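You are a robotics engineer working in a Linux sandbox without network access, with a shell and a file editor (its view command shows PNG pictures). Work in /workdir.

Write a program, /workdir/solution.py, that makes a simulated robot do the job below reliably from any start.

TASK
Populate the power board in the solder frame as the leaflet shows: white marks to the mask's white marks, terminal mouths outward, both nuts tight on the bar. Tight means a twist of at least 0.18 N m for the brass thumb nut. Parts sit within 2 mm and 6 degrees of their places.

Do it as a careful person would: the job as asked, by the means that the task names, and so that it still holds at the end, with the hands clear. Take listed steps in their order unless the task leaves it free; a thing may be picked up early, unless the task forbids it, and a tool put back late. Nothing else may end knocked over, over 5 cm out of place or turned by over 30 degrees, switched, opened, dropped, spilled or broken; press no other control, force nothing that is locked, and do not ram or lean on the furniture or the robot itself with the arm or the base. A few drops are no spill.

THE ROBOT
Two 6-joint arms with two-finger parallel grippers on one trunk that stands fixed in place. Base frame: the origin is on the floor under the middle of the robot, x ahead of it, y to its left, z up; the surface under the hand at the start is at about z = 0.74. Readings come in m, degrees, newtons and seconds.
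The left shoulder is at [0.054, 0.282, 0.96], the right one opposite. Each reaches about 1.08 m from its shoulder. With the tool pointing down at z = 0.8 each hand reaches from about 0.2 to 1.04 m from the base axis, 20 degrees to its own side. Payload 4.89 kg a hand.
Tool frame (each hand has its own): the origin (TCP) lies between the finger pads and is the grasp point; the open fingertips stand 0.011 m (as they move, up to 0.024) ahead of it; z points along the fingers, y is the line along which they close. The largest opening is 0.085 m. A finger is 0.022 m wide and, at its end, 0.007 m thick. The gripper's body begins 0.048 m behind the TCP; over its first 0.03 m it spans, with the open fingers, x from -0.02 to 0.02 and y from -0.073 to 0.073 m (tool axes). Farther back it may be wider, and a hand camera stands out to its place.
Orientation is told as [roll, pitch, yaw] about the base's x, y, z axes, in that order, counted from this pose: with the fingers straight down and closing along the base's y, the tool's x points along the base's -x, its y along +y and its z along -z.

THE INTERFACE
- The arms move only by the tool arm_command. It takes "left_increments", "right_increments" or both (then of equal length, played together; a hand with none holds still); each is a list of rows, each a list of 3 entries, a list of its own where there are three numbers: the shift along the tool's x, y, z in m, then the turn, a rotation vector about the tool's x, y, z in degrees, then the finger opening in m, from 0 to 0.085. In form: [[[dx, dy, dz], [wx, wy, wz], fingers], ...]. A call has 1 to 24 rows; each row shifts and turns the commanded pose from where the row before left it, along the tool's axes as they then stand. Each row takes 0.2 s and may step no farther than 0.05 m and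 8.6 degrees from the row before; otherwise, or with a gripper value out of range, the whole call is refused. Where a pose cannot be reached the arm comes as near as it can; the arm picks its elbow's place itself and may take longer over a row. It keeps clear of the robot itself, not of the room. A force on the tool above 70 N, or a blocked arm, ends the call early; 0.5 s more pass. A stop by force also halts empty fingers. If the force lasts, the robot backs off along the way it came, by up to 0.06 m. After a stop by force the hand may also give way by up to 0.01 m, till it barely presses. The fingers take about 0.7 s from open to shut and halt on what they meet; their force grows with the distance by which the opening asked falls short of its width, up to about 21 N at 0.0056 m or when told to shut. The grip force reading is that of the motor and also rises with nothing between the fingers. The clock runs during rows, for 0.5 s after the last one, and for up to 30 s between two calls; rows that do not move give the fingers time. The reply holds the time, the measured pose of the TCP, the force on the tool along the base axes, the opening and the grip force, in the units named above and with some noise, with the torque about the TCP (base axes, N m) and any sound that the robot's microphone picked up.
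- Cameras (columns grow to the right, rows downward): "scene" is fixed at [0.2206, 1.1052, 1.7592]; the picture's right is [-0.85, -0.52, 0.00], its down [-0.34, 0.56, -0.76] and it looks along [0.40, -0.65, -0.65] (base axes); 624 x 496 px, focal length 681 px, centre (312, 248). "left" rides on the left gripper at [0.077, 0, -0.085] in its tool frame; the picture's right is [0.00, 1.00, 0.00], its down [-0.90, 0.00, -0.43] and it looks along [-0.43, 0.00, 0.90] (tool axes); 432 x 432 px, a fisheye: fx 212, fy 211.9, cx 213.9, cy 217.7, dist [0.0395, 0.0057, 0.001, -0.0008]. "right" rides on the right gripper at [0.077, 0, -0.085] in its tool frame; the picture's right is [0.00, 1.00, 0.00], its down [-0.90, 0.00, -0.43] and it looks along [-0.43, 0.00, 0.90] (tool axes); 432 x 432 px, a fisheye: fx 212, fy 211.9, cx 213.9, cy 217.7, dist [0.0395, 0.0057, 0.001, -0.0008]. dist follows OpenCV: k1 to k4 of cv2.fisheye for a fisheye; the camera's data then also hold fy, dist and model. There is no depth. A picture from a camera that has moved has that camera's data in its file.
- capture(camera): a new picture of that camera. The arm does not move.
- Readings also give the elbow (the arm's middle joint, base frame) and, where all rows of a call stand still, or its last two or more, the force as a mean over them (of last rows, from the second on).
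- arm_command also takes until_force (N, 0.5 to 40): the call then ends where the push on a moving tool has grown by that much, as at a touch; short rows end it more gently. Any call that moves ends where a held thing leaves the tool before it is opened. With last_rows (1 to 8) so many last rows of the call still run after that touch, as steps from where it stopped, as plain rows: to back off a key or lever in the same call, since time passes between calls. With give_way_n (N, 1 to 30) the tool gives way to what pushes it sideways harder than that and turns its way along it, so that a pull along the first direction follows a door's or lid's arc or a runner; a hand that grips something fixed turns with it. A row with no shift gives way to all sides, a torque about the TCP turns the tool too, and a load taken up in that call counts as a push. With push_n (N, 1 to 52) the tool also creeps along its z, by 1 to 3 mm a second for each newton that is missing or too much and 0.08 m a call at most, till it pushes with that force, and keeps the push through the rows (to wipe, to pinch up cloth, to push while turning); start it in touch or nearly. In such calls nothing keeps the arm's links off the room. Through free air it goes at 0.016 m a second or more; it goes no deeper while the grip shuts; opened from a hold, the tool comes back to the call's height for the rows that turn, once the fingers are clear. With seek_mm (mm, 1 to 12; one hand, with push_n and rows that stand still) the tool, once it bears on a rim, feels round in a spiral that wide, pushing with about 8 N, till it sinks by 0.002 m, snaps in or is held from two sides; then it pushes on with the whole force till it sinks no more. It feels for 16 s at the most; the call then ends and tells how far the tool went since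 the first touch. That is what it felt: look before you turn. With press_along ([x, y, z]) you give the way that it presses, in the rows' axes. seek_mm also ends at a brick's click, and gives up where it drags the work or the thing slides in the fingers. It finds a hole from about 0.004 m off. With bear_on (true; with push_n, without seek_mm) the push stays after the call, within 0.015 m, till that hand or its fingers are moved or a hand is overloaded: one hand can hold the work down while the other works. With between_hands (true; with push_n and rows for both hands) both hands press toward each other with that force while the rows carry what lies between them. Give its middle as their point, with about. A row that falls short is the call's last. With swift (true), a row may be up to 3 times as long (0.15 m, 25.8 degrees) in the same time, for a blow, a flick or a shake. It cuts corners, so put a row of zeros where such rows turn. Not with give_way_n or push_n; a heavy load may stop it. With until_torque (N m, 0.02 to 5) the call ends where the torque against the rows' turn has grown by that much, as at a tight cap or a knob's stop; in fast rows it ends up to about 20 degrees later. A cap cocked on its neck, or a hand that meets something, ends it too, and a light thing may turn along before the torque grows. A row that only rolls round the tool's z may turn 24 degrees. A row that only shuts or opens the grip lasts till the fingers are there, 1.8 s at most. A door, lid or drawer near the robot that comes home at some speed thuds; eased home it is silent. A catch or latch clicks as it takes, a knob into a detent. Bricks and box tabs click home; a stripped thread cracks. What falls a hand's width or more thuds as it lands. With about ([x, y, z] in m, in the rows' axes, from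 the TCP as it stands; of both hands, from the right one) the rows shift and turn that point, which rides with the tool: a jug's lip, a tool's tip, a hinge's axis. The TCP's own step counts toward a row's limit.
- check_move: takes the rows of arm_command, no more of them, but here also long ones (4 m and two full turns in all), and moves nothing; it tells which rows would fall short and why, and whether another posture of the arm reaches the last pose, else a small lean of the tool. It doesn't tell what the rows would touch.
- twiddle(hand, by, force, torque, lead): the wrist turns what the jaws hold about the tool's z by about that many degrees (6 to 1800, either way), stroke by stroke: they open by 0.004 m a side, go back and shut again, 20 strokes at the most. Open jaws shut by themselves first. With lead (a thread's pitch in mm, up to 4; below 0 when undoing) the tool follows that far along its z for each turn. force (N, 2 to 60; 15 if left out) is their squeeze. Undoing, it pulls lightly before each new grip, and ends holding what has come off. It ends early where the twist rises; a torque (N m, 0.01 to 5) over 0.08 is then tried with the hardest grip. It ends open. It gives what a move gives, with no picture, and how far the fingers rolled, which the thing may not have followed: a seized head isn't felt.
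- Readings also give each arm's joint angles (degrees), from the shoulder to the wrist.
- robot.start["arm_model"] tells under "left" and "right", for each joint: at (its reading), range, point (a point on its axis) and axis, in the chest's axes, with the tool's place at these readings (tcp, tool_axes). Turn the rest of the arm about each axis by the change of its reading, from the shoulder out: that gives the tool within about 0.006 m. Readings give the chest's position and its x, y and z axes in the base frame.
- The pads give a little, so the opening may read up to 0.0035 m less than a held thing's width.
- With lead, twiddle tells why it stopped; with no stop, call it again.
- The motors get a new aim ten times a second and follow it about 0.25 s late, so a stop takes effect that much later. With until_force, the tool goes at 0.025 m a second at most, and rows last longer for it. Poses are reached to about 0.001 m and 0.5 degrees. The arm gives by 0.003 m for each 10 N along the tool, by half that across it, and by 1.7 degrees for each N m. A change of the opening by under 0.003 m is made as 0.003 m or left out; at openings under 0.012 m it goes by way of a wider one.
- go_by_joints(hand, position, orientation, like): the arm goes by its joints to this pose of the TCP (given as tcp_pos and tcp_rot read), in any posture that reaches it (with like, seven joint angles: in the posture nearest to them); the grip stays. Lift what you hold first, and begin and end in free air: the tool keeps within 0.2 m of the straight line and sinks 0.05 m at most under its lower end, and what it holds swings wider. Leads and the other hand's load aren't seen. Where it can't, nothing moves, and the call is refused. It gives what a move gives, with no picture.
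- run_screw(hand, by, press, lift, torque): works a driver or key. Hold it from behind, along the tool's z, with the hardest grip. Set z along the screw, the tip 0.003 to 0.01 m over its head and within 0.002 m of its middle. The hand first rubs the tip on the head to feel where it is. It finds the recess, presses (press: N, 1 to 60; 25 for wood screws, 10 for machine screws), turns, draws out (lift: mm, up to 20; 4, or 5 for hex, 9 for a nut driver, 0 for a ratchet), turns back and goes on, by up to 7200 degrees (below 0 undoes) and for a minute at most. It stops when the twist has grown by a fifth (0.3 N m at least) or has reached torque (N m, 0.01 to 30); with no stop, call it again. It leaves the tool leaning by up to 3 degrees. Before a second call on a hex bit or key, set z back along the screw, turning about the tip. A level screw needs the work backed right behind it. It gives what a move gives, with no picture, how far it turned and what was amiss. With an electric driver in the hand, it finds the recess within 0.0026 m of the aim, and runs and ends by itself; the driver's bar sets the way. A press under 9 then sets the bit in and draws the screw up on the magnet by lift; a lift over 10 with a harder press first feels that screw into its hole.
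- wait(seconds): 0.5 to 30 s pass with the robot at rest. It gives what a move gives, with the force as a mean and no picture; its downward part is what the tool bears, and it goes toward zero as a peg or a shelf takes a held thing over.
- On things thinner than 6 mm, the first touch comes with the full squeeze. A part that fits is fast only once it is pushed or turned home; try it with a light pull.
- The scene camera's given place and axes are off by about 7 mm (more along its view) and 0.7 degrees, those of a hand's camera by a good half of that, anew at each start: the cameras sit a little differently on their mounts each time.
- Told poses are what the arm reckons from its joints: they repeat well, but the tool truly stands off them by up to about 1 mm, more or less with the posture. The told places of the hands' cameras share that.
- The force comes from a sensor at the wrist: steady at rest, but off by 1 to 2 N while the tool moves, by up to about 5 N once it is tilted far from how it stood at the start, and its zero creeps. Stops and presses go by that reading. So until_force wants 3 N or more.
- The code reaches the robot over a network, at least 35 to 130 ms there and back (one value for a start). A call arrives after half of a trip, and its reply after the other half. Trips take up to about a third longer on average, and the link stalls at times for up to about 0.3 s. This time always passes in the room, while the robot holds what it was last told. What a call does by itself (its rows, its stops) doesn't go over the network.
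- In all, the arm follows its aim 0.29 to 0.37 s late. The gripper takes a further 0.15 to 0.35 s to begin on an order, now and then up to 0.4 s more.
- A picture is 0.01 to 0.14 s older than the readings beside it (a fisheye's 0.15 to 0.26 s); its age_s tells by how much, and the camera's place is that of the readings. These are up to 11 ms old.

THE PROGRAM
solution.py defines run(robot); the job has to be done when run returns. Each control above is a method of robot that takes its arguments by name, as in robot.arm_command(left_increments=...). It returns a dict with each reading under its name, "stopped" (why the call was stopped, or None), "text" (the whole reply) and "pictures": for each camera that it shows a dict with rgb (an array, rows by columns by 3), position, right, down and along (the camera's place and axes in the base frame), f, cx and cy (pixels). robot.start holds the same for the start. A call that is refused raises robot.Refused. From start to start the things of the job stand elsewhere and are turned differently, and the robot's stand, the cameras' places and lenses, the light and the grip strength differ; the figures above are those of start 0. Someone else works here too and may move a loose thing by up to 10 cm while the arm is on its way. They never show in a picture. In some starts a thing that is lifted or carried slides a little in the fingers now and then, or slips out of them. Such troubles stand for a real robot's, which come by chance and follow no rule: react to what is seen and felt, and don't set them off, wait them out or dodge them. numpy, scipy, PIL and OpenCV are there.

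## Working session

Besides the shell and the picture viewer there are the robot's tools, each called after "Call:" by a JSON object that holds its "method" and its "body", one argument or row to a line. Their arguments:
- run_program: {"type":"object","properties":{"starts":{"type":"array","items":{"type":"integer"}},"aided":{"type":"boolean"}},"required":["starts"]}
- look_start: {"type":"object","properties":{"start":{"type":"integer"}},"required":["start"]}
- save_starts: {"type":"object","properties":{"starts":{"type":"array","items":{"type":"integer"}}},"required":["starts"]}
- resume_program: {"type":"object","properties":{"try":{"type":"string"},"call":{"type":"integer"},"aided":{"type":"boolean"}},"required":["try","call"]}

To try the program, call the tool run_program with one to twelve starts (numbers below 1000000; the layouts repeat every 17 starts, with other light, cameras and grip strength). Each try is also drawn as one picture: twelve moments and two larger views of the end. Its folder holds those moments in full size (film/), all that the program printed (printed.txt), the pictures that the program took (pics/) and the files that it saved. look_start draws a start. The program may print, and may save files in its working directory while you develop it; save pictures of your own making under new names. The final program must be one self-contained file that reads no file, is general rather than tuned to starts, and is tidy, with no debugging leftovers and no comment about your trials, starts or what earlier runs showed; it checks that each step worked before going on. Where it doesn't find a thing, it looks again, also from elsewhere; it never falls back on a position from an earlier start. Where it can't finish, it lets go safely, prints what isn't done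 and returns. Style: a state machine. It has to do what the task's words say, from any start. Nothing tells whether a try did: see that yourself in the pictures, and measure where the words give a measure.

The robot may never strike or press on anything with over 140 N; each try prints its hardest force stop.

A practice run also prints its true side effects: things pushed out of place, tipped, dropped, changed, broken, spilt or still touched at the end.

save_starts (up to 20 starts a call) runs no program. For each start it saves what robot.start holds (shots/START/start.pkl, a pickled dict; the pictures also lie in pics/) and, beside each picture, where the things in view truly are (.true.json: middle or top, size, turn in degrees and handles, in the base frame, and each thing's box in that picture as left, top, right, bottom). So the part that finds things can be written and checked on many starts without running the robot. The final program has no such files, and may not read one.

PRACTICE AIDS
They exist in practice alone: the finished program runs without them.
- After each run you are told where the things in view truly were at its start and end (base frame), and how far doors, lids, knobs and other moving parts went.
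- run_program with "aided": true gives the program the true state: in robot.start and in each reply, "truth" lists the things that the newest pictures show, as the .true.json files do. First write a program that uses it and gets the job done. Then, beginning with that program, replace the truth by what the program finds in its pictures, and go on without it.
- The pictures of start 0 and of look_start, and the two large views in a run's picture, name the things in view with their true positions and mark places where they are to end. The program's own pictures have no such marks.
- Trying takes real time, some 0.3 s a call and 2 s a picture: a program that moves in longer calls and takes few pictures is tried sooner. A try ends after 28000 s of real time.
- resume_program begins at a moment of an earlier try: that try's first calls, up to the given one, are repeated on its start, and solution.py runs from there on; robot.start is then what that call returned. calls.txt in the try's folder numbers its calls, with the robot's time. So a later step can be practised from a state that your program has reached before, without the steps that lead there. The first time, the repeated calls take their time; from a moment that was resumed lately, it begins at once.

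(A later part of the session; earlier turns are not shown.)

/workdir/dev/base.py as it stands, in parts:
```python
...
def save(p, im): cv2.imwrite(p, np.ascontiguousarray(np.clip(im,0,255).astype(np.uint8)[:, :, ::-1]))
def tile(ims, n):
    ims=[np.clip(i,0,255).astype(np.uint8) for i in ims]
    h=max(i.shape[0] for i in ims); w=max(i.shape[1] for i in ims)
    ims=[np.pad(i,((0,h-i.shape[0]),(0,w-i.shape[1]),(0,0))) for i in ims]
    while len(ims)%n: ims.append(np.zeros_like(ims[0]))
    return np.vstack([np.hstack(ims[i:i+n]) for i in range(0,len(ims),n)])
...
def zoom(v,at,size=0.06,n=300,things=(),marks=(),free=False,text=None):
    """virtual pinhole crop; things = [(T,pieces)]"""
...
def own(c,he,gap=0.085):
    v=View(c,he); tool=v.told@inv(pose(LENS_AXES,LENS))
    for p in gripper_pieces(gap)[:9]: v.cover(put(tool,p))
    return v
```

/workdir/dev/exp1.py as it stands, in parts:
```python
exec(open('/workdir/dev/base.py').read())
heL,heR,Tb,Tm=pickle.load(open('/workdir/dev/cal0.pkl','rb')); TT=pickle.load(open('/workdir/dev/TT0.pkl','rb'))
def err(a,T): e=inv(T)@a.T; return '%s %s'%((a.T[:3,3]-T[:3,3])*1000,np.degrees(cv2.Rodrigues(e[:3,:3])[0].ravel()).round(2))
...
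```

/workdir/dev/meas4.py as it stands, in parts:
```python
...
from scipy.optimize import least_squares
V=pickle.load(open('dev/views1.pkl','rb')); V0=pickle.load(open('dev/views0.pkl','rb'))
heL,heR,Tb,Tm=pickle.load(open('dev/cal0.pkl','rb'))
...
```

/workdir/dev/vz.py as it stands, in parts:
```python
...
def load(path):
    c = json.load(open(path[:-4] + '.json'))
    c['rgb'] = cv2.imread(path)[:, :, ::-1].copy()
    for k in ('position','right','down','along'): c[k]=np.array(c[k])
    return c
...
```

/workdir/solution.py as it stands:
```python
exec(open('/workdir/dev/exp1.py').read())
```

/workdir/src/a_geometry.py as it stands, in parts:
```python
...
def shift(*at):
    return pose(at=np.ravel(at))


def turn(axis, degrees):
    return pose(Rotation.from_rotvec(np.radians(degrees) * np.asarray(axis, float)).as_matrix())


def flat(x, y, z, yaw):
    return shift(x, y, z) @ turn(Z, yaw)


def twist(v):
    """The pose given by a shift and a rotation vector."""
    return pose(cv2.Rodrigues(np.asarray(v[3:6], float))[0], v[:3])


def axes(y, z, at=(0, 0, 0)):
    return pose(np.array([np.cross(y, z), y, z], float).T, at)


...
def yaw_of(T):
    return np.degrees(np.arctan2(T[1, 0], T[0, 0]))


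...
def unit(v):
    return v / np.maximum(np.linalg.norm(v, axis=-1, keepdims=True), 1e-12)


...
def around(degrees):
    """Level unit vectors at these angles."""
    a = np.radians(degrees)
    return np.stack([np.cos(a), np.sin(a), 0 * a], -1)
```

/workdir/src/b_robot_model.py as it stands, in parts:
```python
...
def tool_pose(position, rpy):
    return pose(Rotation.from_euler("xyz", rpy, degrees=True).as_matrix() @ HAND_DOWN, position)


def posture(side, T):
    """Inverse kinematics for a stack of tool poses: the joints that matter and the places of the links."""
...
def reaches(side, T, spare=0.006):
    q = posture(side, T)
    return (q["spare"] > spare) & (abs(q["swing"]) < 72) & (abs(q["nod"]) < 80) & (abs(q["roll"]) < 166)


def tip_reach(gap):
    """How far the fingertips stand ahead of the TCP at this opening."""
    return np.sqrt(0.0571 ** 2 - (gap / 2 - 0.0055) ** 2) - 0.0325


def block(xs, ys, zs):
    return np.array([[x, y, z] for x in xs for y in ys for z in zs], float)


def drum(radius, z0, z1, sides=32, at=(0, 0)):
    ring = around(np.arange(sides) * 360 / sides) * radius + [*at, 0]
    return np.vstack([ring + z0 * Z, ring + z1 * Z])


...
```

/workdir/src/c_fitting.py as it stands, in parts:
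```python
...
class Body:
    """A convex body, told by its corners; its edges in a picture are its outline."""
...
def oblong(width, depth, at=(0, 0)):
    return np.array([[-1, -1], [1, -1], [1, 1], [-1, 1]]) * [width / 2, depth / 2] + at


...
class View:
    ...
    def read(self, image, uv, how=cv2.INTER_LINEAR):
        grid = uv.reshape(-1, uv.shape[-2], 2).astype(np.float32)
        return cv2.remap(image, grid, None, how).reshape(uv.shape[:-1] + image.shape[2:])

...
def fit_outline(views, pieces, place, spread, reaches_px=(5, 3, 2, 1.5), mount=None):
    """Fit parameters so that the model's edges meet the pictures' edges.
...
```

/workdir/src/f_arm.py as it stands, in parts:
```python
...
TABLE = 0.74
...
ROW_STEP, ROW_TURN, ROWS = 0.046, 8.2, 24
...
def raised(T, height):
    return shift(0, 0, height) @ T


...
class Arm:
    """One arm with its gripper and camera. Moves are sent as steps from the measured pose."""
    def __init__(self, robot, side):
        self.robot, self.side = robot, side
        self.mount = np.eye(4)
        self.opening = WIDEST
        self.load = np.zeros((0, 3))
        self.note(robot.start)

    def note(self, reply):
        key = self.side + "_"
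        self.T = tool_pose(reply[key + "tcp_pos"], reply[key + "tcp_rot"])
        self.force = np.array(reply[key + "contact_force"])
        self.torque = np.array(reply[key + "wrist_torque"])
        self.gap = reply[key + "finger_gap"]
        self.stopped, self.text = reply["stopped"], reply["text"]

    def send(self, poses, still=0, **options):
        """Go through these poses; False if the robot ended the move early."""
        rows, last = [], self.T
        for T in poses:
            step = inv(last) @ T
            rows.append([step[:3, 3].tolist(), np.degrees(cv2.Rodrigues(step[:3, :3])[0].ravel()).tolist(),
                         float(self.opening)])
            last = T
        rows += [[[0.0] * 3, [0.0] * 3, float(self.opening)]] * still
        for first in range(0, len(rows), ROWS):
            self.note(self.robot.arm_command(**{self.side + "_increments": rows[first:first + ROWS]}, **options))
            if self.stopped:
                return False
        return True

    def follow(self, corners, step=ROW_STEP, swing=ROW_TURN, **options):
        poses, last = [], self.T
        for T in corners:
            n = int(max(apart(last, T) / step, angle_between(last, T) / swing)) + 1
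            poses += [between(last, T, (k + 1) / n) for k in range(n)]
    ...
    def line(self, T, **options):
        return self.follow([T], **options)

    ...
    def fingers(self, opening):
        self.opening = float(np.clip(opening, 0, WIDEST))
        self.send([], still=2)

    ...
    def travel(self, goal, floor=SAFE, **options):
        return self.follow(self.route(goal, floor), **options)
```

```bash
cd /workdir; cat > /tmp/a.py <<'E'
exec(open('/workdir/dev/base.py').read())
V0=pickle.load(open('dev/views0.pkl','rb'))
heL,heR,Tb,Tm=pickle.load(open('dev/cal0.pkl','rb'))
vf=[own(c,heL) for c in V0['frame']]
T=flat(.895,.1,.74,-90)
dark=(-1,-1,-1); light=(1,1,1)
pcs=[Rim(oblong(192,120),[(0,3),(0,8)],dark,True)]+[Rim(oblong(284,10,(0,s*79)),[(0,19)],light) for s in(1,-1)]+[Body(drum(7.5,13,37.3,32,(s*128,-44))) for s in (1,-1)]
x,sh=fit_outline(vf,pcs,lambda x,k:T@twist(x),[.003]*3+[1e-4,1e-4,.03],(4,3,2,1.5))
Tf=T@twist(x); print(Tf,sh); print(Tb,Tm)
ims=[zoom(v,put(Tf,[0,0,.01]),0.34,600,[(Tf,pcs)]) for v in vf]
save('v/a.png',tile(ims,3))
vn=[own(c,heL) for c in V0['nut']]
cyl=lambda d,h:drum(d/2,-h/2,h/2,48)
T0=flat(.7165,.235,.751,0)
x,sh=fit_outline(vn,[Body(cyl(26,10))],lambda x,k:T0@twist(x),[.003]*3+[1e-4]*3,(8,6,4,3,2,1.5)); Tn=T0@twist(x); print(Tn[:3,3],sh)
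vc=[own(c,heL) for c in V0['choke']]
bx=lambda w,d,h: block((-w/2,w/2),(-d/2,d/2),(-h/2,h/2))
T0=flat(.686,-.014,.749,98)
x,sh=fit_outline(vc,[Body(bx(26,17,9))],lambda x,k:T0@twist(x),[.003]*3+[1e-4,1e-4,.03],(4,3,2,1.5)); Tc=T0@twist(x); print(Tc[:3,3],yaw_of(Tc),sh)
pickle.dump((Tf,Tn,Tc),open('dev/TT1.pkl','wb'))
TT=pickle.load(open('dev/TT0.pkl','rb'))
for k in TT: print(k,TT[k][:3].ravel())
save('v/b.png',tile([zoom(v,Tn[:3,3],0.05,300) for v in vn]+[zoom(v,Tc[:3,3]+[0,0,.008],0.055,300) for v in vc],5))
E
python3 /tmp/a.py
```

```text
[[-0.002  1.     0.     0.895]
 [-1.    -0.002 -0.     0.1  ]
 [-0.    -0.     1.     0.74 ]
 [ 0.     0.     0.     1.   ]] 0.9282755049197307
[[-0.91   0.415  0.001  0.962]
 [-0.415 -0.91  -0.     0.515]
 [ 0.    -0.001  1.     0.742]
 [ 0.     0.     0.     1.   ]] [[-0.014  1.     0.002  0.94 ]
 [-1.    -0.014  0.    -0.222]
 [ 0.    -0.002  1.     0.745]
 [ 0.     0.     0.     1.   ]]
[0.713 0.235 0.755] 0.2612312811980033
[ 0.686 -0.013  0.75 ] 97.42320525565115 0.8048327137546468
relay [ 0.109 -0.994  0.006  0.78   0.994  0.109  0.015  0.522 -0.015  0.005  1.     0.756]
trafo [ 0.999 -0.052  0.018  0.775  0.052  0.999  0.003  0.28  -0.018 -0.002  1.     0.758]
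film [ 1.    -0.011 -0.012  0.689 -0.012 -0.013 -1.     0.495  0.011  1.    -0.013  0.746]
term [ 0.096 -0.012  0.995  0.695  0.995  0.004 -0.096  0.17  -0.003  1.     0.012  0.748]
purple [-0.837  0.151  0.525  0.715  0.515 -0.105  0.851  0.145  0.184  0.983  0.011  0.749]
big [-0.028 -0.132  0.991  0.856  0.954 -0.299 -0.013 -0.141  0.298  0.945  0.135  0.755]
```

View /workdir/v/a.png

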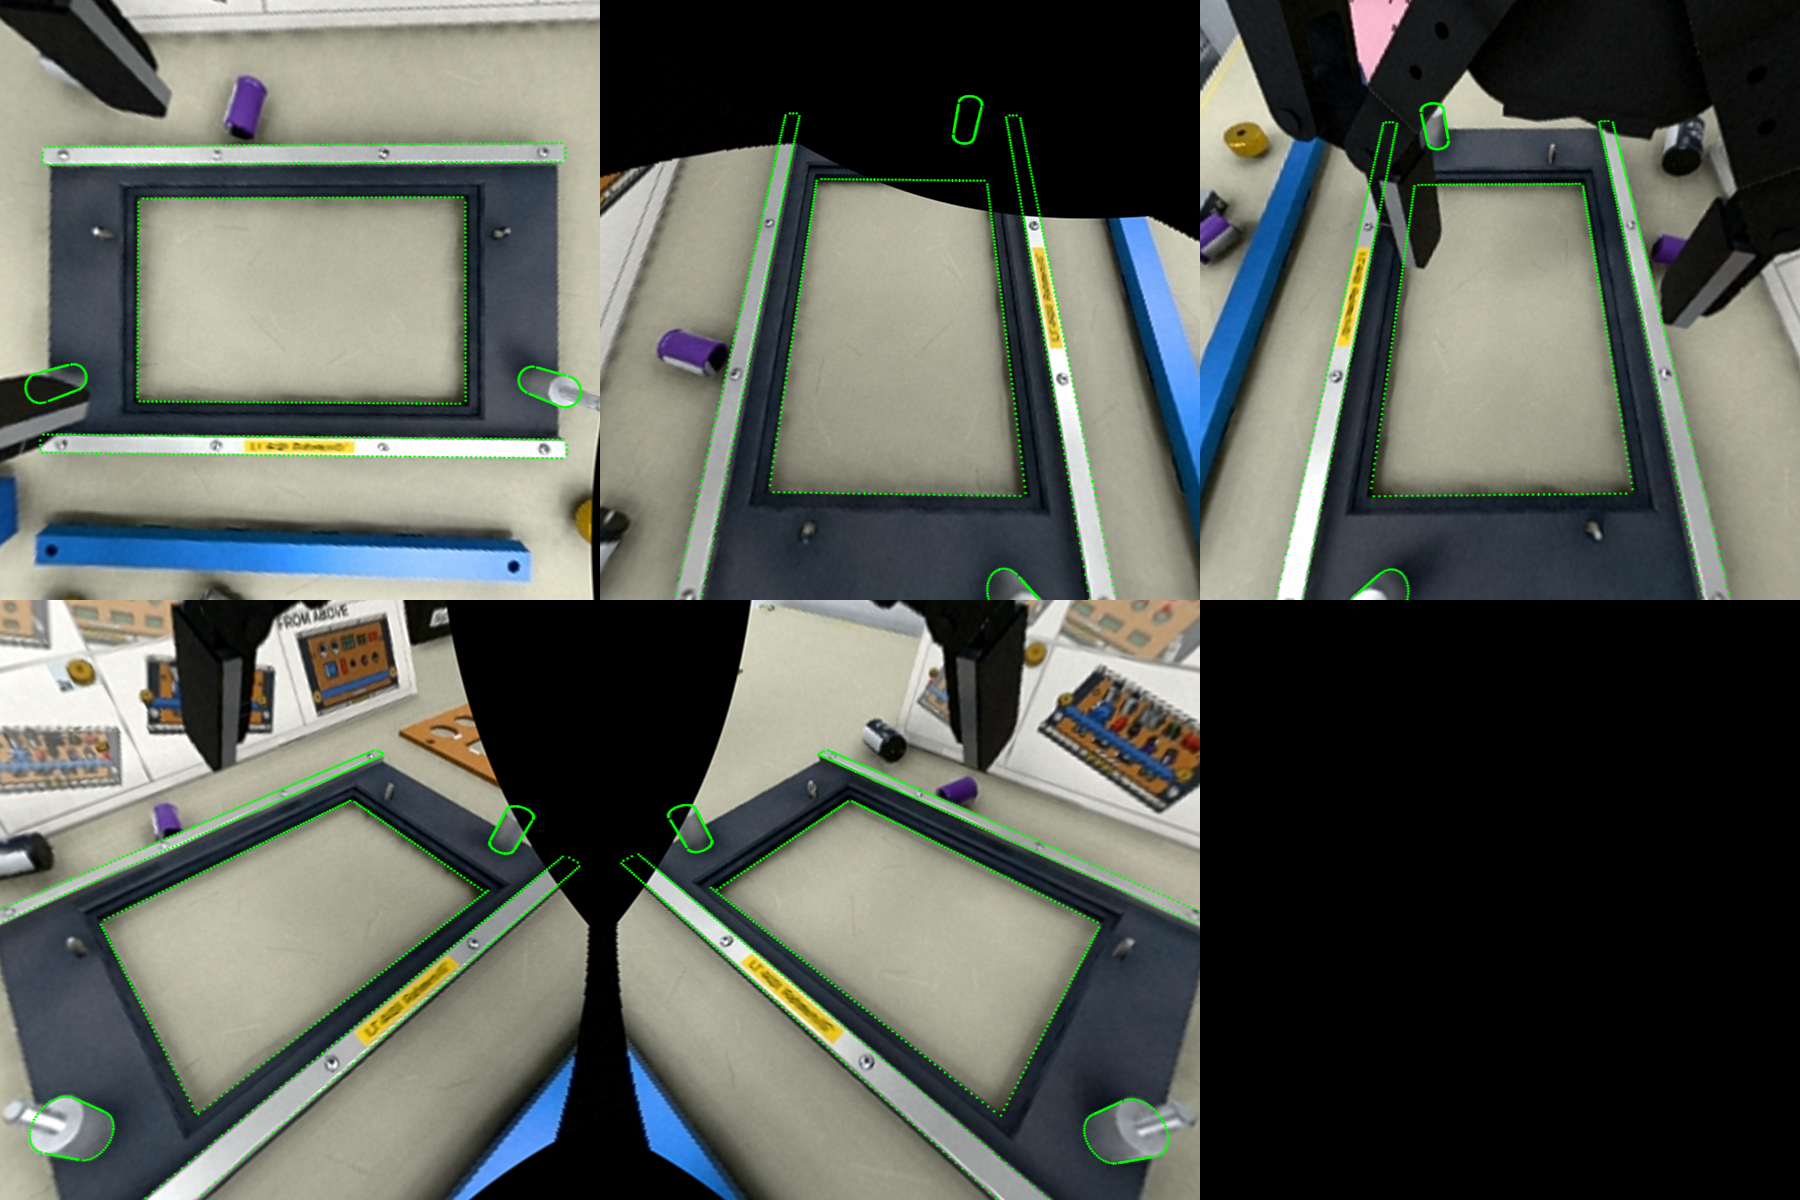

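View /workdir/v/b.png

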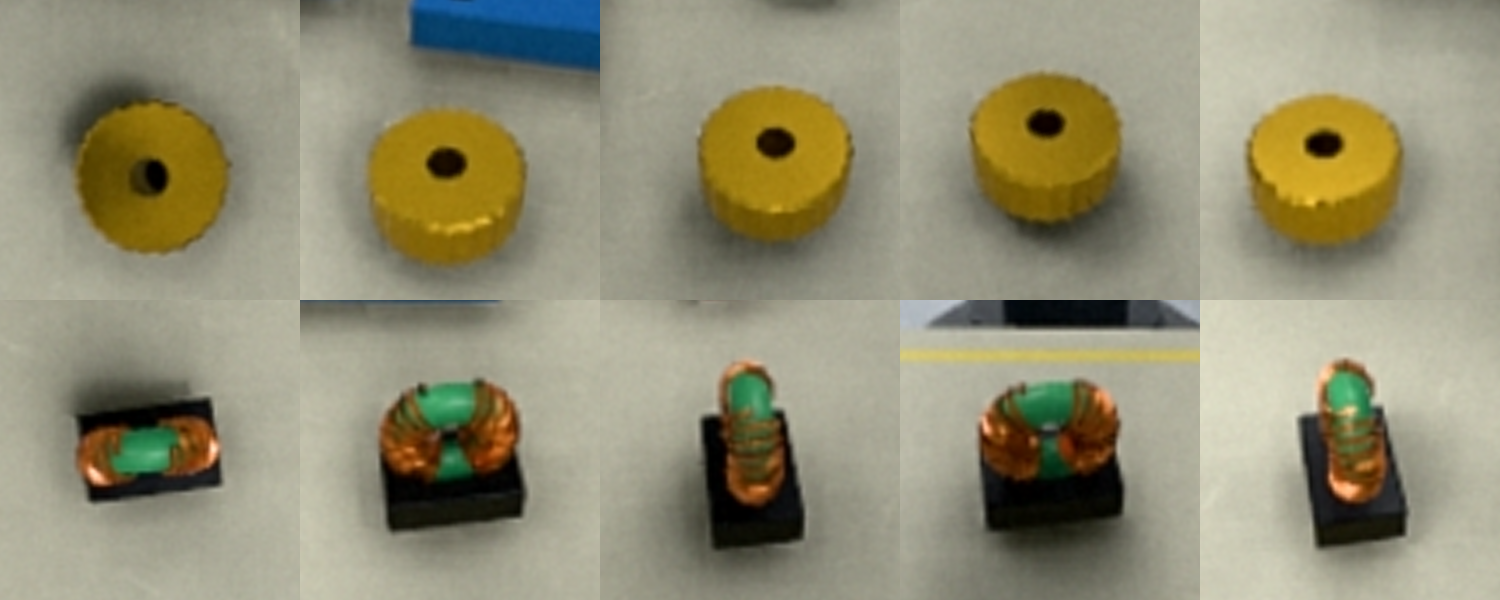

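```bash
cd /workdir; python3 - <<'E'
s=open('src/f_arm.py').read()
s=s.replace('''        self.note(robot.start)
''','''        self.note(robot.start)
        self.aim = self.T
''')
s=s.replace('''        rows, last = [], self.T
        for T in poses:''','''        rows, last = [], self.aim
        for T in poses:''')
s=s.replace('''            if self.stopped:
                return False
        return True

    def follow(self, corners, step=ROW_STEP, swing=ROW_TURN, **options):
        poses, last = [], self.T''','''            if self.stopped:
                self.aim = self.T
                return False
        self.aim = last
        return True

    def follow(self, corners, step=ROW_STEP, swing=ROW_TURN, **options):
        poses, last = [], self.aim''')
open('src/f_arm.py','w').write(s)
E
cat > dev/x.py <<'E'
exec(open('/workdir/dev/base.py').read())
heL,heR,Tb,Tm=pickle.load(open('/workdir/dev/cal0.pkl','rb')); TT=pickle.load(open('/workdir/dev/TT0.pkl','rb')); Tf,Tn,Tc=pickle.load(open('/workdir/dev/TT1.pkl','rb'))
HE=dict(left=heL,right=heR)
def err(a,T): e=inv(T)@a.T; return '%s %s'%(((a.T[:3,3]-T[:3,3])*1000).round(1),np.degrees(cv2.Rodrigues(e[:3,:3])[0].ravel()).round(1))
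def st(a,tag=''): print(tag,a.side,(a.T[:3,3]*1000).round(1),'e',err(a,a.aim),'f',a.force,'t',a.torque,'gap %.1f'%(a.gap*1000),(a.stopped or '')[:150],[l for l in a.text.split('\n') if 'sound' in l or 'hear' in l or 'micro' in l])
PICS=[]
def snap(a,tag):
    c=a.robot.capture(camera=a.side)['pictures'][a.side]; c['tag']=tag; c['T']=a.T; c['gap']=a.gap; c['side']=a.side; PICS.append(c); pickle.dump(PICS,open('pics.pkl','wb')); return c
def grasp(tip,y,tilt,gap,down=-Z):
    T=axes(unit(np.array(y,float)),np.array(down,float),tip)@turn(Y,tilt); return T@shift(0,0,-tip_reach(gap))
def pick(a,G,w,tag,up=0.06):
    print('PICK',tag,reaches(a.side,G),posture(a.side,G)['spare'])
    a.opening=w+0.01; a.travel(raised(G,0.04),still=1); st(a,'over'); a.line(G,until_force=4,still=1); st(a,'down'); a.fingers(0); st(a,'shut'); T=a.T
    a.line(raised(a.aim,up),step=0.02,still=2); st(a,'up'); return T
def lower(a,G,top,tag,steps=(0.012,0.008,0.006,0.004,0.003,0.002,0.001,0,-0.001,-0.002,-0.003,-0.004),lim=5):
    print('PLACE',tag,reaches(a.side,G),posture(a.side,G)['spare'])
    a.travel(raised(G,top),floor=TABLE+0.07,still=3); st(a,'over'); snap(a,tag+' over'); f0=a.force
    for h in steps:
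        a.line(raised(G,h),still=2,step=0.01); st(a,' h%.0f'%(h*1000))
        if np.linalg.norm(a.force-f0)>lim: break
    snap(a,tag+' down')
def leave(a,w,tag):
    a.fingers(w+0.006); st(a,'open'); a.line(raised(a.aim,0.05),step=0.02); snap(a,tag+' left')
E
cat > dev/exp2.py <<'E'
exec(open('/workdir/dev/x.py').read())
def run(robot):
    L,R=Arm(robot,'left'),Arm(robot,'right')
    # board
    Gl=grasp([0,.044,.014],[1,0,0],0,.034); best=None
    for fl in (0,180):
      for t in (0,5,10,15,-5,-10,-15):
        G=grasp([0,.044,.012],around(fl),t,.034)
        if best is None and reaches('left',Tb@G) and reaches('left',Tf@shift(0,0,.01)@G,0.01): best=G; print(fl,t)
    T=pick(L,Tb@best,.034,'board'); inh=inv(T)@Tb; L.load=put(inh,block((-.1,.1),(-.064,.064),(-.002,0))); snap(L,'board held')
    lower(L,Tf@shift(0,0,.0106)@inv(inh),0.05,'board'); leave(L,.034,'board'); L.load=np.zeros((0,3))
    L.travel(tool_pose([.85,.17,.88],[0,0,0]),still=1); snap(L,'board in'); L.travel(tool_pose([.6,.45,.95],[0,0,0]))
    # mask
    G=grasp([0,0,.011],[1,0,0],0,.02)
    for t in (0,10,15,20,25,-10,-15,-20,-25):
        G=grasp([0,0,.012],around(160.),t,.02)
        if reaches('right',Tm@G) and reaches('right',Tf@shift(0,0,.06)@G,0.01): print(t); break
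    T=pick(R,Tm@G,.02,'mask'); inh=inv(T)@Tm; R.load=put(inh,block((-.115,.115),(-.068,.068),(-.005,0))); snap(R,'mask held')
    lower(R,Tf@shift(0,0,.018)@inv(inh),0.05,'mask',steps=(.03,.02,.015,.012,.01,.008,.005,.002,.001,0,-.001,-.002,-.003)); leave(R,.02,'mask'); R.load=np.zeros((0,3))
    R.travel(tool_pose([.82,.0,.88],[0,0,0]),still=1); snap(R,'mask in'); R.travel(tool_pose([.6,-.45,.95],[0,0,0]))
    # trafo
    P=TT['trafo']; P=flat(*P[:3,3],yaw_of(P)); G=grasp([0,0,.0135-.013],[0,-1,0],0,.028)
    T=pick(L,P@G,.028,'trafo'); inh=inv(T)@P
    lower(L,Tf@shift(-.070,0,.0106+.0135)@inv(inh),0.03,'trafo'); leave(L,.028,'trafo')
    P=TT['relay']; P=flat(*P[:3,3],yaw_of(P)); G=grasp([0,0,.011-.011],[1,0,0],0,.029)
    T=pick(L,P@G,.029,'relay'); inh=inv(T)@P
    lower(L,Tf@shift(-.026,-.044,.0106+.011)@inv(inh),0.03,'relay'); leave(L,.029,'relay')
    L.travel(tool_pose([.85,.17,.88],[0,0,0]),still=1); snap(L,'all in')
E
echo "exec(open('/workdir/dev/exp2.py').read())" > solution.py
```

```text
(no output)
```

Call:
{"method": "run_program", "body": {
  "starts": [0]
}}

```text
start 0: the program ran to its end; ended at 127 s after 78 calls; force stops 0; side effects: none; picture: runs/006_start0/film.png
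truly, at the start (base frame, m): solder frame middle [0.895, 0.1, 0.769], turned -90.0 degrees; blue transformer middle [0.774, 0.28, 0.756], turned 3.0 degrees; large black capacitor middle [1.028, 0.22, 0.753], turned -20.0 degrees; large black capacitor middle [0.854, -0.14, 0.755], turned 88.0 degrees; upright copper choke middle [0.686, -0.014, 0.757], turned 98.0 degrees; red film capacitor middle [0.688, -0.09, 0.746], turned 99.0 degrees; red film capacitor middle [0.689, 0.496, 0.746], turned -1.0 degrees; purple capacitor middle [1.006, 0.13, 0.749], turned -106.0 degrees; purple capacitor middle [0.713, 0.142, 0.749], turned 148.0 degrees; black relay middle [0.78, 0.521, 0.753], turned 84.0 degrees; black relay middle [0.673, -0.204, 0.753], turned -149.0 degrees; grey terminal block middle [0.693, 0.169, 0.747], turned 85.0 degrees; grey terminal block middle [0.716, -0.344, 0.747], turned 84.0 degrees; bare power board middle [0.962, 0.515, 0.757], turned -155.0 degrees; brown placement mask middle [0.94, -0.222, 0.757], turned -91.0 degrees; blue hold-down bar middle [0.752, 0.111, 0.747], turned -91.0 degrees
truly, at the end (base frame, m): solder frame middle [0.895, 0.1, 0.769], turned -90.0 degrees; blue transformer middle [0.895, 0.171, 0.767], turned -90.0 degrees; large black capacitor middle [1.028, 0.22, 0.753], turned -20.0 degrees; large black capacitor middle [0.846, -0.14, 0.752], turned 87.0 degrees; upright copper choke middle [0.686, -0.014, 0.757], turned 98.0 degrees; red film capacitor middle [0.688, -0.09, 0.746], turned 99.0 degrees; red film capacitor middle [0.689, 0.496, 0.746], turned -1.0 degrees; purple capacitor middle [1.006, 0.13, 0.749], turned -106.0 degrees; purple capacitor middle [0.713, 0.142, 0.749], turned 148.0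 degrees; black relay middle [0.852, 0.126, 0.759], turned -90.0 degrees; black relay middle [0.673, -0.204, 0.753], turned -149.0 degrees; grey terminal block middle [0.693, 0.169, 0.747], turned 85.0 degrees; grey terminal block middle [0.716, -0.344, 0.747], turned 84.0 degrees; bare power board middle [0.895, 0.1, 0.765], turned -90.0 degrees; brown placement mask middle [0.895, 0.099, 0.77], turned -90.0 degrees; blue hold-down bar middle [0.752, 0.111, 0.747], turned -91.0 degrees
.4  []
PICK trafo False 0.19795675353617814
over left [775.1 279.5 822.6] e [ 0.5 -0.9 -0.2] [ 0.3 -0.1 -1.1] f [-0.3 -0.4 -0.2] t [ 0.06 -0.03  0.  ] gap 37.6  []
down left [774.9 279.2 782.6] e [ 0.3 -1.2 -0.2] [ 0.3 -0.1 -1.1] f [ 0.3 -0.6 -0.6] t [ 0.09  0.05 -0.01] gap 37.6  []
shut left [774.9 279.2 782.7] e [ 0.3 -1.2 -0.1] [ 0.3 -0.1 -1.1] f [ 0.2 -0.3 -0.3] t [0.09 0.04 0.  ] gap 27.9  []
up left [774.8 279.1 842.2] e [ 0.2 -1.3 -0.6] [ 0.3 -0.1 -1.1] f [-0.3 -0.6 -1.6] t [ 0.08 -0.03  0.  ] gap 27.9  []
PLACE trafo True 0.05428701247893419
over left [894.8 171.4 818.6] e [0.4 1.2 0.3] [-0.1  0.   0. ] f [-0.6 -0.5 -0.7] t [ 0.08 -0.08  0.01] gap 27.9  []
 h12 left [894.8 171.6 800.4] e [0.4 1.4 0.1] [-0.1  0.   0. ] f [-0.3 -0.5 -1. ] t [ 0.08 -0.04  0.  ] gap 27.9  []
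 h8 left [895.1 171.3 796.7] e [0.7 1.1 0.4] [-0.1  0.   0. ] f [ 0.  -0.4 -1. ] t [ 0.05  0.01 -0.01] gap 27.9  []
 h6 left [895.1 171.2 796.2] e [0.7 1.  1.9] [-0.1 -0.1 -0.1] f [-0.8 -0.6  2.5] t [ 0.12 -0.05  0.  ] gap 27.9  []
 h4 left [895.2 171.1 796.2] e [0.8 0.9 3.9] [ 0.  -0.2 -0. ] f [-1.2 -0.3  4.8] t [ 0.14 -0.01  0.01] gap 27.9  []
open left [895.2 171.1 796.2] e [0.8 0.9 3.9] [ 0.  -0.2 -0. ] f [ 0.1 -0.3 -0.2] t [0.04 0.01 0.  ] gap 34.5  []
PICK relay True 0.19922456189764504
over left [779.4 522.5 820.5] e [-0.6  0.7  0.7] [-0.2  0.1 -0.3] f [-0.1 -0.5  0.2] t [ 0.09 -0.03  0.  ] gap 39.3  []
down left [779.5 522.6 780.8] e [-0.5  0.8  1. ] [-0.2  0.1 -0.3] f [-0.3 -0.5  0.6] t [ 0.07 -0.04  0.01] gap 39.3  []
shut left [779.5 522.6 780.9] e [-0.5  0.8  1.1] [-0.2  0.1 -0.3] f [ 0.  -0.6  0.7] t [0.07 0.   0.01] gap 28.9  []
up left [779.3 522.4 840.4] e [-0.7  0.6  0.6] [-0.2  0.1 -0.3] f [-0.4 -0.5 -0.5] t [ 0.09 -0.04 -0.02] gap 28.9  []
PLACE relay False 0.08026981225245833
over left [853.5 126.4 816.6] e [1.4 0.7 0.1] [-0.1 -0.1 -0.3] f [-0.4 -0.1 -0.1] t [ 0.02 -0.05  0.  ] gap 28.9  []
 h12 left [853.5 126.4 798.6] e [1.4 0.7 0.1] [-0.1 -0.1 -0.3] f [-0.2 -0.4  0.4] t [ 0.07 -0.02  0.  ] gap 28.9  []
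 h8 left [853.3 126.1 794.6] e [1.2 0.4 0.1] [-0.1 -0.1 -0.3] f [-0.2 -0.5  0.6] t [ 0.09 -0.04  0.02] gap 28.9  []
 h6 left [853.6 126.2 794. ] e [1.5 0.5 1.5] [-0.1 -0.1 -0.2] f [-1.3 -0.6  3. ] t [ 0.09  0.02 -0.01] gap 28.9  []
 h4 left [853.4 126.1 793.7] e [1.3 0.4 3.2] [-0.2 -0.1 -0.2] f [-2.  -0.2  5.6] t [ 0.07  0.06 -0.02] gap 28.9  []
open left [853.3 126.  793.7] e [1.2 0.3 3.2] [-0.1 -0.1 -0.2] f [-0.2 -0.4  0.4] t [ 0.08 -0.03  0.01] gap 35.2  []
```

```bash
cd /workdir; head -48 runs/006_start0/printed.txt; cat > dev/show.py <<'E'
exec(open('/workdir/dev/base.py').read())
P=pickle.load(open(sys.argv[1]+'/pics.pkl','rb'))
sel=[int(a) for a in sys.argv[2:]] or range(len(P))
ims=[]
for i in sel:
    c=P[i]; im=c['rgb'].copy(); cv2.putText(im,'%d %s %s'%(i,c['tag'],c['side']),(5,15),0,0.5,(255,255,0),1); ims.append(im)
print(len(P)); save('v/a.png',tile(ims,4))
E
python3 dev/show.py runs/006_start0
```

```text
180 -5
PICK board True 0.010919170507596276
over left [978.9 478.1 817.9] e [-0.4  0.9  0.1] [-0.  -0.1  0.1] f [ 0.2 -0.4 -0.1] t [0.06 0.04 0.  ] gap 44.5  []
down left [978.8 478.  778.3] e [-0.5  0.8  0.5] [-0.  -0.1  0.1] f [ 0.  -0.6  0.5] t [0.09 0.02 0.02] gap 44.5  []
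shut left [978.8 478.  778.4] e [-0.5  0.8  0.6] [-0.1 -0.1  0.1] f [ 0.1 -0.6 -0.2] t [ 0.09 -0.08  0.02] gap 34.1  []
up left [979.2 477.9 837.6] e [-0.1  0.7 -0.2] [-0.  -0.1  0.1] f [ 0.4 -0.7 -2. ] t [ 0.06  0.08 -0.01] gap 34.1  []
PLACE board True 0.011593884586858727
over left [937.  100.9 836.5] e [0.6 0.7 0.1] [-0.1 -0.3  0.3] f [ 0.2 -0.9 -1.5] t [ 0.12 -0.01  0.02] gap 34.1  []
 h12 left [936.3 100.8 798.3] e [-0.1  0.6 -0.1] [-0.1 -0.3  0.3] f [ 0.5 -0.9 -1.4] t [0.15 0.04 0.01] gap 34.1  []
 h8 left [936.8 100.9 794.2] e [ 0.4  0.7 -0.2] [-0.1 -0.3  0.3] f [ 0.7 -0.8 -1.5] t [0.13 0.07 0.01] gap 34.1  []
 h6 left [937.1 101.  791.9] e [ 0.7  0.8 -0.5] [-0.1 -0.3  0.3] f [ 0.3 -1.2 -0.9] t [0.19 0.04 0.03] gap 34.1  []
 h4 left [936.2 100.2 790.5] e [-0.2 -0.   0.1] [-0.2 -0.3  0.3] f [ 0.5 -0.9 -0.9] t [0.14 0.06 0.02] gap 34.1  []
 h3 left [935.9 100.5 789.6] e [-0.5  0.3  0.2] [-0.3 -0.1  0.2] f [ 1.2 -2.2  0.3] t [0.23 0.21 0.11] gap 34.1  []
 h2 left [936.3 100.5 789.2] e [-0.1  0.3  0.8] [-0.4 -0.1  0.1] f [ 0.2 -3.4  1.4] t [0.29 0.17 0.15] gap 34.1  []
 h1 left [936.6 100.5 786.7] e [ 0.2  0.3 -0.7] [ 0.  -0.2 -0. ] f [ 0.6 -3.  -0.9] t [ 0.08 -0.02 -0.01] gap 34.1  []
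 h0 left [936.5 100.5 786.7] e [0.1 0.3 0.3] [ 0.  -0.2 -0. ] f [ 0.8 -3.6 -0.7] t [ 0.02 -0.01  0.07] gap 34.1  []
 h-1 left [936.6 100.6 786.4] e [0.2 0.4 1. ] [ 0.1 -0.2 -0. ] f [-1.5  0.   1.8] t [-0.1   0.    0.04] gap 34.1  []
 h-2 left [936.5 100.6 786.3] e [0.1 0.4 1.9] [ 0.1 -0.3 -0. ] f [ 0.2 -2.1  4. ] t [0.21 0.02 0.09] gap 34.1  []
open left [936.5 100.6 786.3] e [0.1 0.4 1.9] [ 0.1 -0.3 -0. ] f [ 0.1 -0.8 -0.4] t [0.11 0.03 0.01] gap 40.4  []
PICK mask True 0.10991803837596215
over right [ 930.3 -217.9  819.1] e [-0.   0.4 -0. ] [-0.1 -0.1 -0.2] f [ 1.5 -0.4  1.4] t [ 0.08  0.29 -0.02] gap 29.6  []
down right [ 930.2 -218.1  778.9] e [-0.1  0.2 -0.2] [-0.1 -0.1 -0.2] f [1.3 0.4 1.6] t [-0.02  0.27 -0.06] gap 29.6  []
shut right [ 930.2 -218.   778.9] e [-0.1  0.3 -0.2] [-0.1 -0.1 -0.2] f [1.6 0.6 1.7] t [-0.11  0.36 -0.12] gap 20.0  []
up right [ 930.2 -217.9  839.2] e [-0.1  0.4  0.1] [-0.1  0.  -0.2] f [ 1.4  0.1 -1.4] t [ 0.01  0.22 -0.04] gap 20.0  []
PLACE mask False 0.003344003823168129
over right [884.9 104.6 841. ] e [-0.7  0.3 -0.8] [-0.2  0.1 -0. ] f [ 2.1  0.7 -1.4] t [-0.06  0.31 -0.09] gap 20.0  []
 h30 right [885.7 104.6 821.4] e [ 0.1  0.3 -0.4] [-0.2  0.1 -0. ] f [ 2.3 -0.2 -1.3] t [ 0.05  0.36 -0.05] gap 20.0  []
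 h20 right [885.8 104.4 812.2] e [0.2 0.1 0.4] [-0.2  0.1 -0. ] f [ 1.3 -0.4 -1.2] t [0.07 0.22 0.  ] gap 20.0  []
 h15 right [885.8 104.3 806.5] e [ 0.2  0.  -0.3] [-0.2  0.1 -0. ] f [ 2.1 -0.5 -0.9] t [ 0.09  0.36 -0.02] gap 20.0  []
 h12 right [886.  104.3 803.9] e [0.4 0.  0.1] [-0.2  0.1 -0. ] f [ 1.6 -0.3 -1. ] t [ 0.07  0.28 -0.03] gap 20.0  []
 h10 right [885.5 104.7 801.9] e [-0.1  0.4  0.1] [-0.   0.1  0.1] f [ 1.7 -2.2  0.1] t [-0.02  0.3  -0.09] gap 20.0  []
 h8 right [885.5 104.6 801.6] e [-0.1  0.3  1.8] [-0.1 -0.1  0.1] f [-0.8 -3.2  2.8] t [-0.01  0.25 -0.08] gap 20.0  []
open right [885.4 104.5 801.6] e [-0.2  0.2  1.8] [-0.1 -0.1  0.1] f [ 2.  -0.2  0.2] t [ 0.03  0.29 -0.04] gap 26.4  []
PICK trafo False 0.19795675353617814
over left [775.1 279.5 822.6] e [ 0.5 -0.9 -0.2] [ 0.3 -0.1 -1.1] f [-0.3 -0.4 -0.2] t [ 0.06 -0.03  0.  ] gap 37.6  []
down left [774.9 279.2 782.6] e [ 0.3 -1.2 -0.2] [ 0.3 -0.1 -1.1] f [ 0.3 -0.6 -0.6] t [ 0.09  0.05 -0.01] gap 37.6  []
shut left [774.9 279.2 782.7] e [ 0.3 -1.2 -0.1] [ 0.3 -0.1 -1.1] f [ 0.2 -0.3 -0.3] t [0.09 0.04 0.  ] gap 27.9  []
up left [774.8 279.1 842.2] e [ 0.2 -1.3 -0.6] [ 0.3 -0.1 -1.1] f [-0.3 -0.6 -1.6] t [ 0.08 -0.03  0.  ] gap 27.9  []
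PLACE trafo True 0.05428701247893419
over left [894.8 171.4 818.6] e [0.4 1.2 0.3] [-0.1  0.   0. ] f [-0.6 -0.5 -0.7] t [ 0.08 -0.08  0.01] gap 27.9  []
 h12 left [894.8 171.6 800.4] e [0.4 1.4 0.1] [-0.1  0.   0. ] f [-0.3 -0.5 -1. ] t [ 0.08 -0.04  0.  ] gap 27.9  []
 h8 left [895.1 171.3 796.7] e [0.7 1.1 0.4] [-0.1  0.   0. ] f [ 0.  -0.4 -1. ] t [ 0.05  0.01 -0.01] gap 27.9  []
 h6 left [895.1 171.2 796.2] e [0.7 1.  1.9] [-0.1 -0.1 -0.1] f [-0.8 -0.6  2.5] t [ 0.12 -0.05  0.  ] gap 27.9  []
 h4 left [895.2 171.1 796.2] e [0.8 0.9 3.9] [ 0.  -0.2 -0. ] f [-1.2 -0.3  4.8] t [ 0.14 -0.01  0.01] gap 27.9  []
open left [895.2 171.1 796.2] e [0.8 0.9 3.9] [ 0.  -0.2 -0. ] f [ 0.1 -0.3 -0.2] t [0.04 0.01 0.  ] gap 34.5  []
PICK relay True 0.19922456189764504
over left [779.4 522.5 820.5] e [-0.6  0.7  0.7] [-0.2  0.1 -0.3] f [-0.1 -0.5  0.2] t [ 0.09 -0.03  0.  ] gap 39.3  []
down left [779.5 522.6 780.8] e [-0.5  0.8  1. ] [-0.2  0.1 -0.3] f [-0.3 -0.5  0.6] t [ 0.07 -0.04  0.01] gap 39.3  []
17
```

View /workdir/v/a.png

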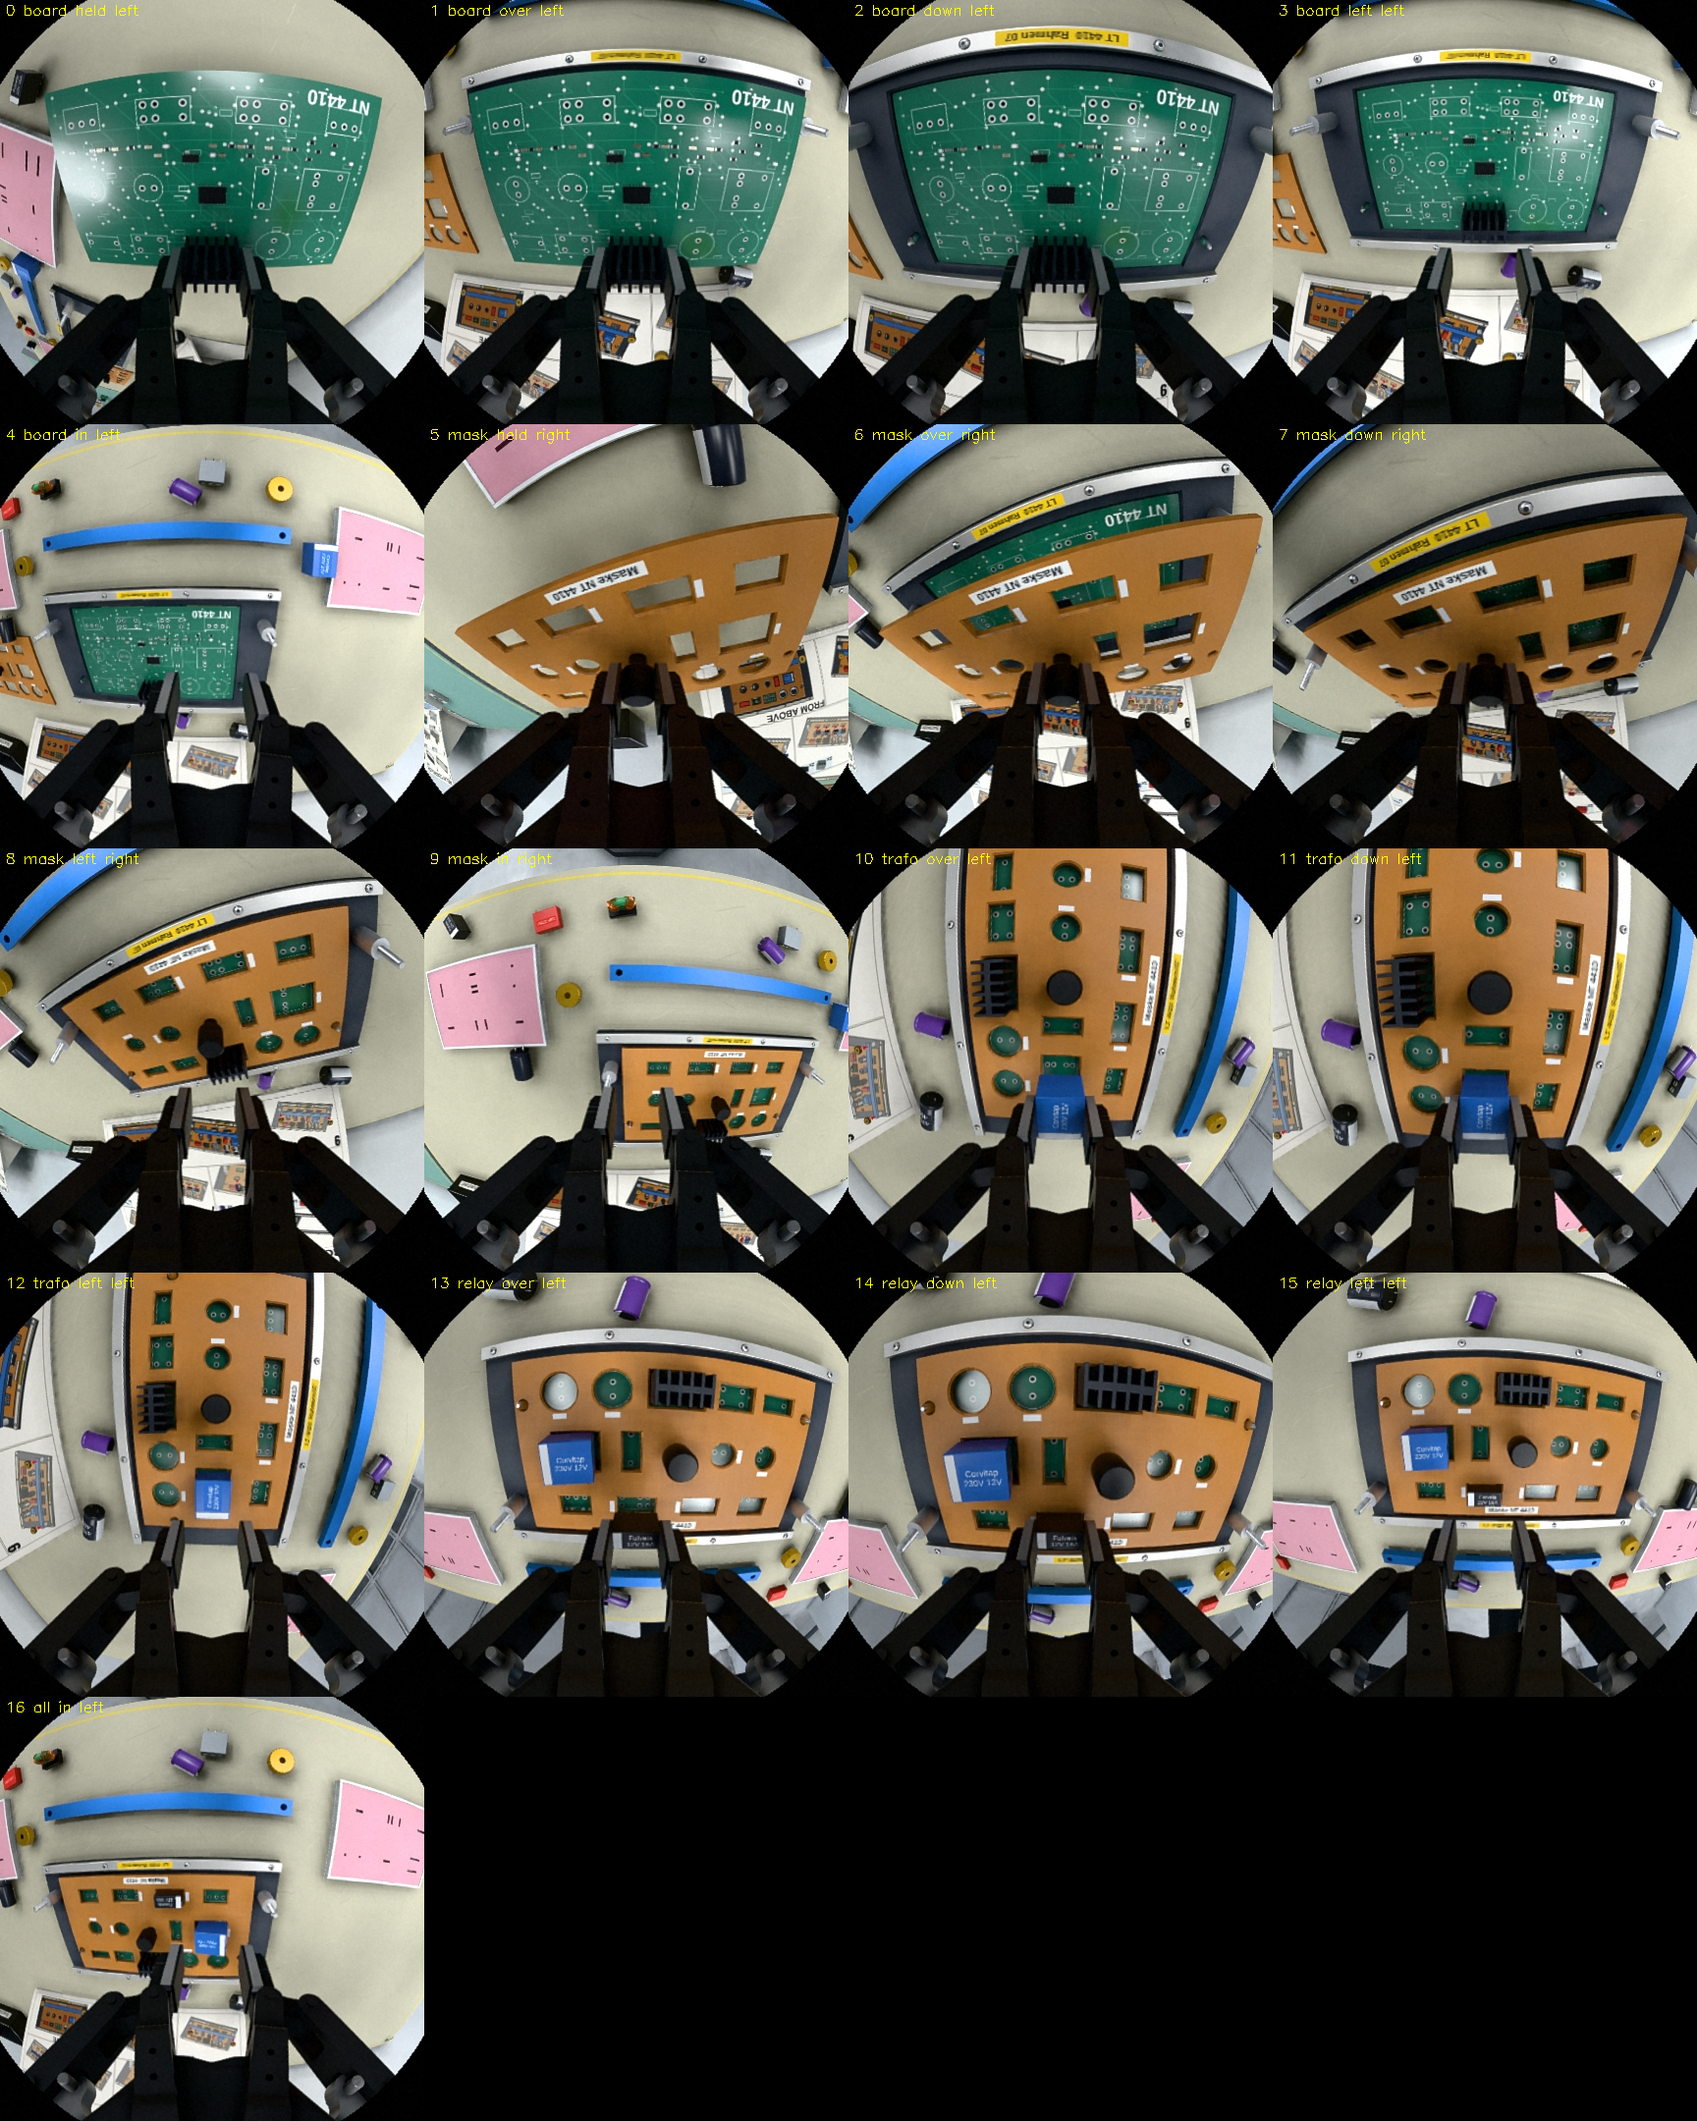

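```bash
cd /workdir; tail -22 runs/006_start0/calls.txt | cut -c1-150; cat > dev/exp3.py <<'E'
exec(open('/workdir/dev/x.py').read())
def run(robot):
    L,R=Arm(robot,'left'),Arm(robot,'right'); L.opening=0
    st(L); T0=L.T.copy(); snap(L,'over')
    G=T0.copy(); G[:3,3]=[.8521,.1257,.7865]
    for dx,dy in [(0,0),(-.5,0),(-1,0),(-1.5,0),(-2,0),(-2.5,0),(-3,0),(-4,0),(.5,0),(1,0),(2,0),(3,0),(-.5,-.5),(-.5,-1),(-.5,-1.5),(-.5,-2),(-.5,-3),(-.5,.5),(-.5,1),(-.5,2)]:
        Q=shift(dx*MM,dy*MM,0)@G
        L.line(raised(Q,0.012),still=1); e=L.T[:3,3]-L.aim[:3,3]
        L.aim=L.T; 
        L.line(raised(Q,-0.003),step=0.002,until_force=3)
        print('%5.1f %5.1f'%(dx,dy),((L.T[:3,3]-G[:3,3])*1000).round(1),L.force,L.torque,(L.stopped or '')[:60])
        L.line(raised(L.T,0.012))
    snap(L,'end')
E
echo "exec(open('/workdir/dev/exp3.py').read())" > solution.py
```

```text
57 92.0 s capture
58 93.9 s arm_command
59 95.2 s arm_command
60 95.2 s capture
61 99.2 s arm_command
62 101.7 s arm_command
63 103.2 s arm_command
64 105.0 s arm_command
65 110.5 s arm_command
66 112.0 s arm_command
67 112.1 s capture
68 113.6 s arm_command
69 114.8 s arm_command
70 116.1 s arm_command
71 117.4 s arm_command
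72 117.5 s capture
73 119.2 s arm_command
74 120.5 s arm_command
75 120.5 s capture
76 126.1 s arm_command
77 127.2 s arm_command
78 127.2 s capture
```

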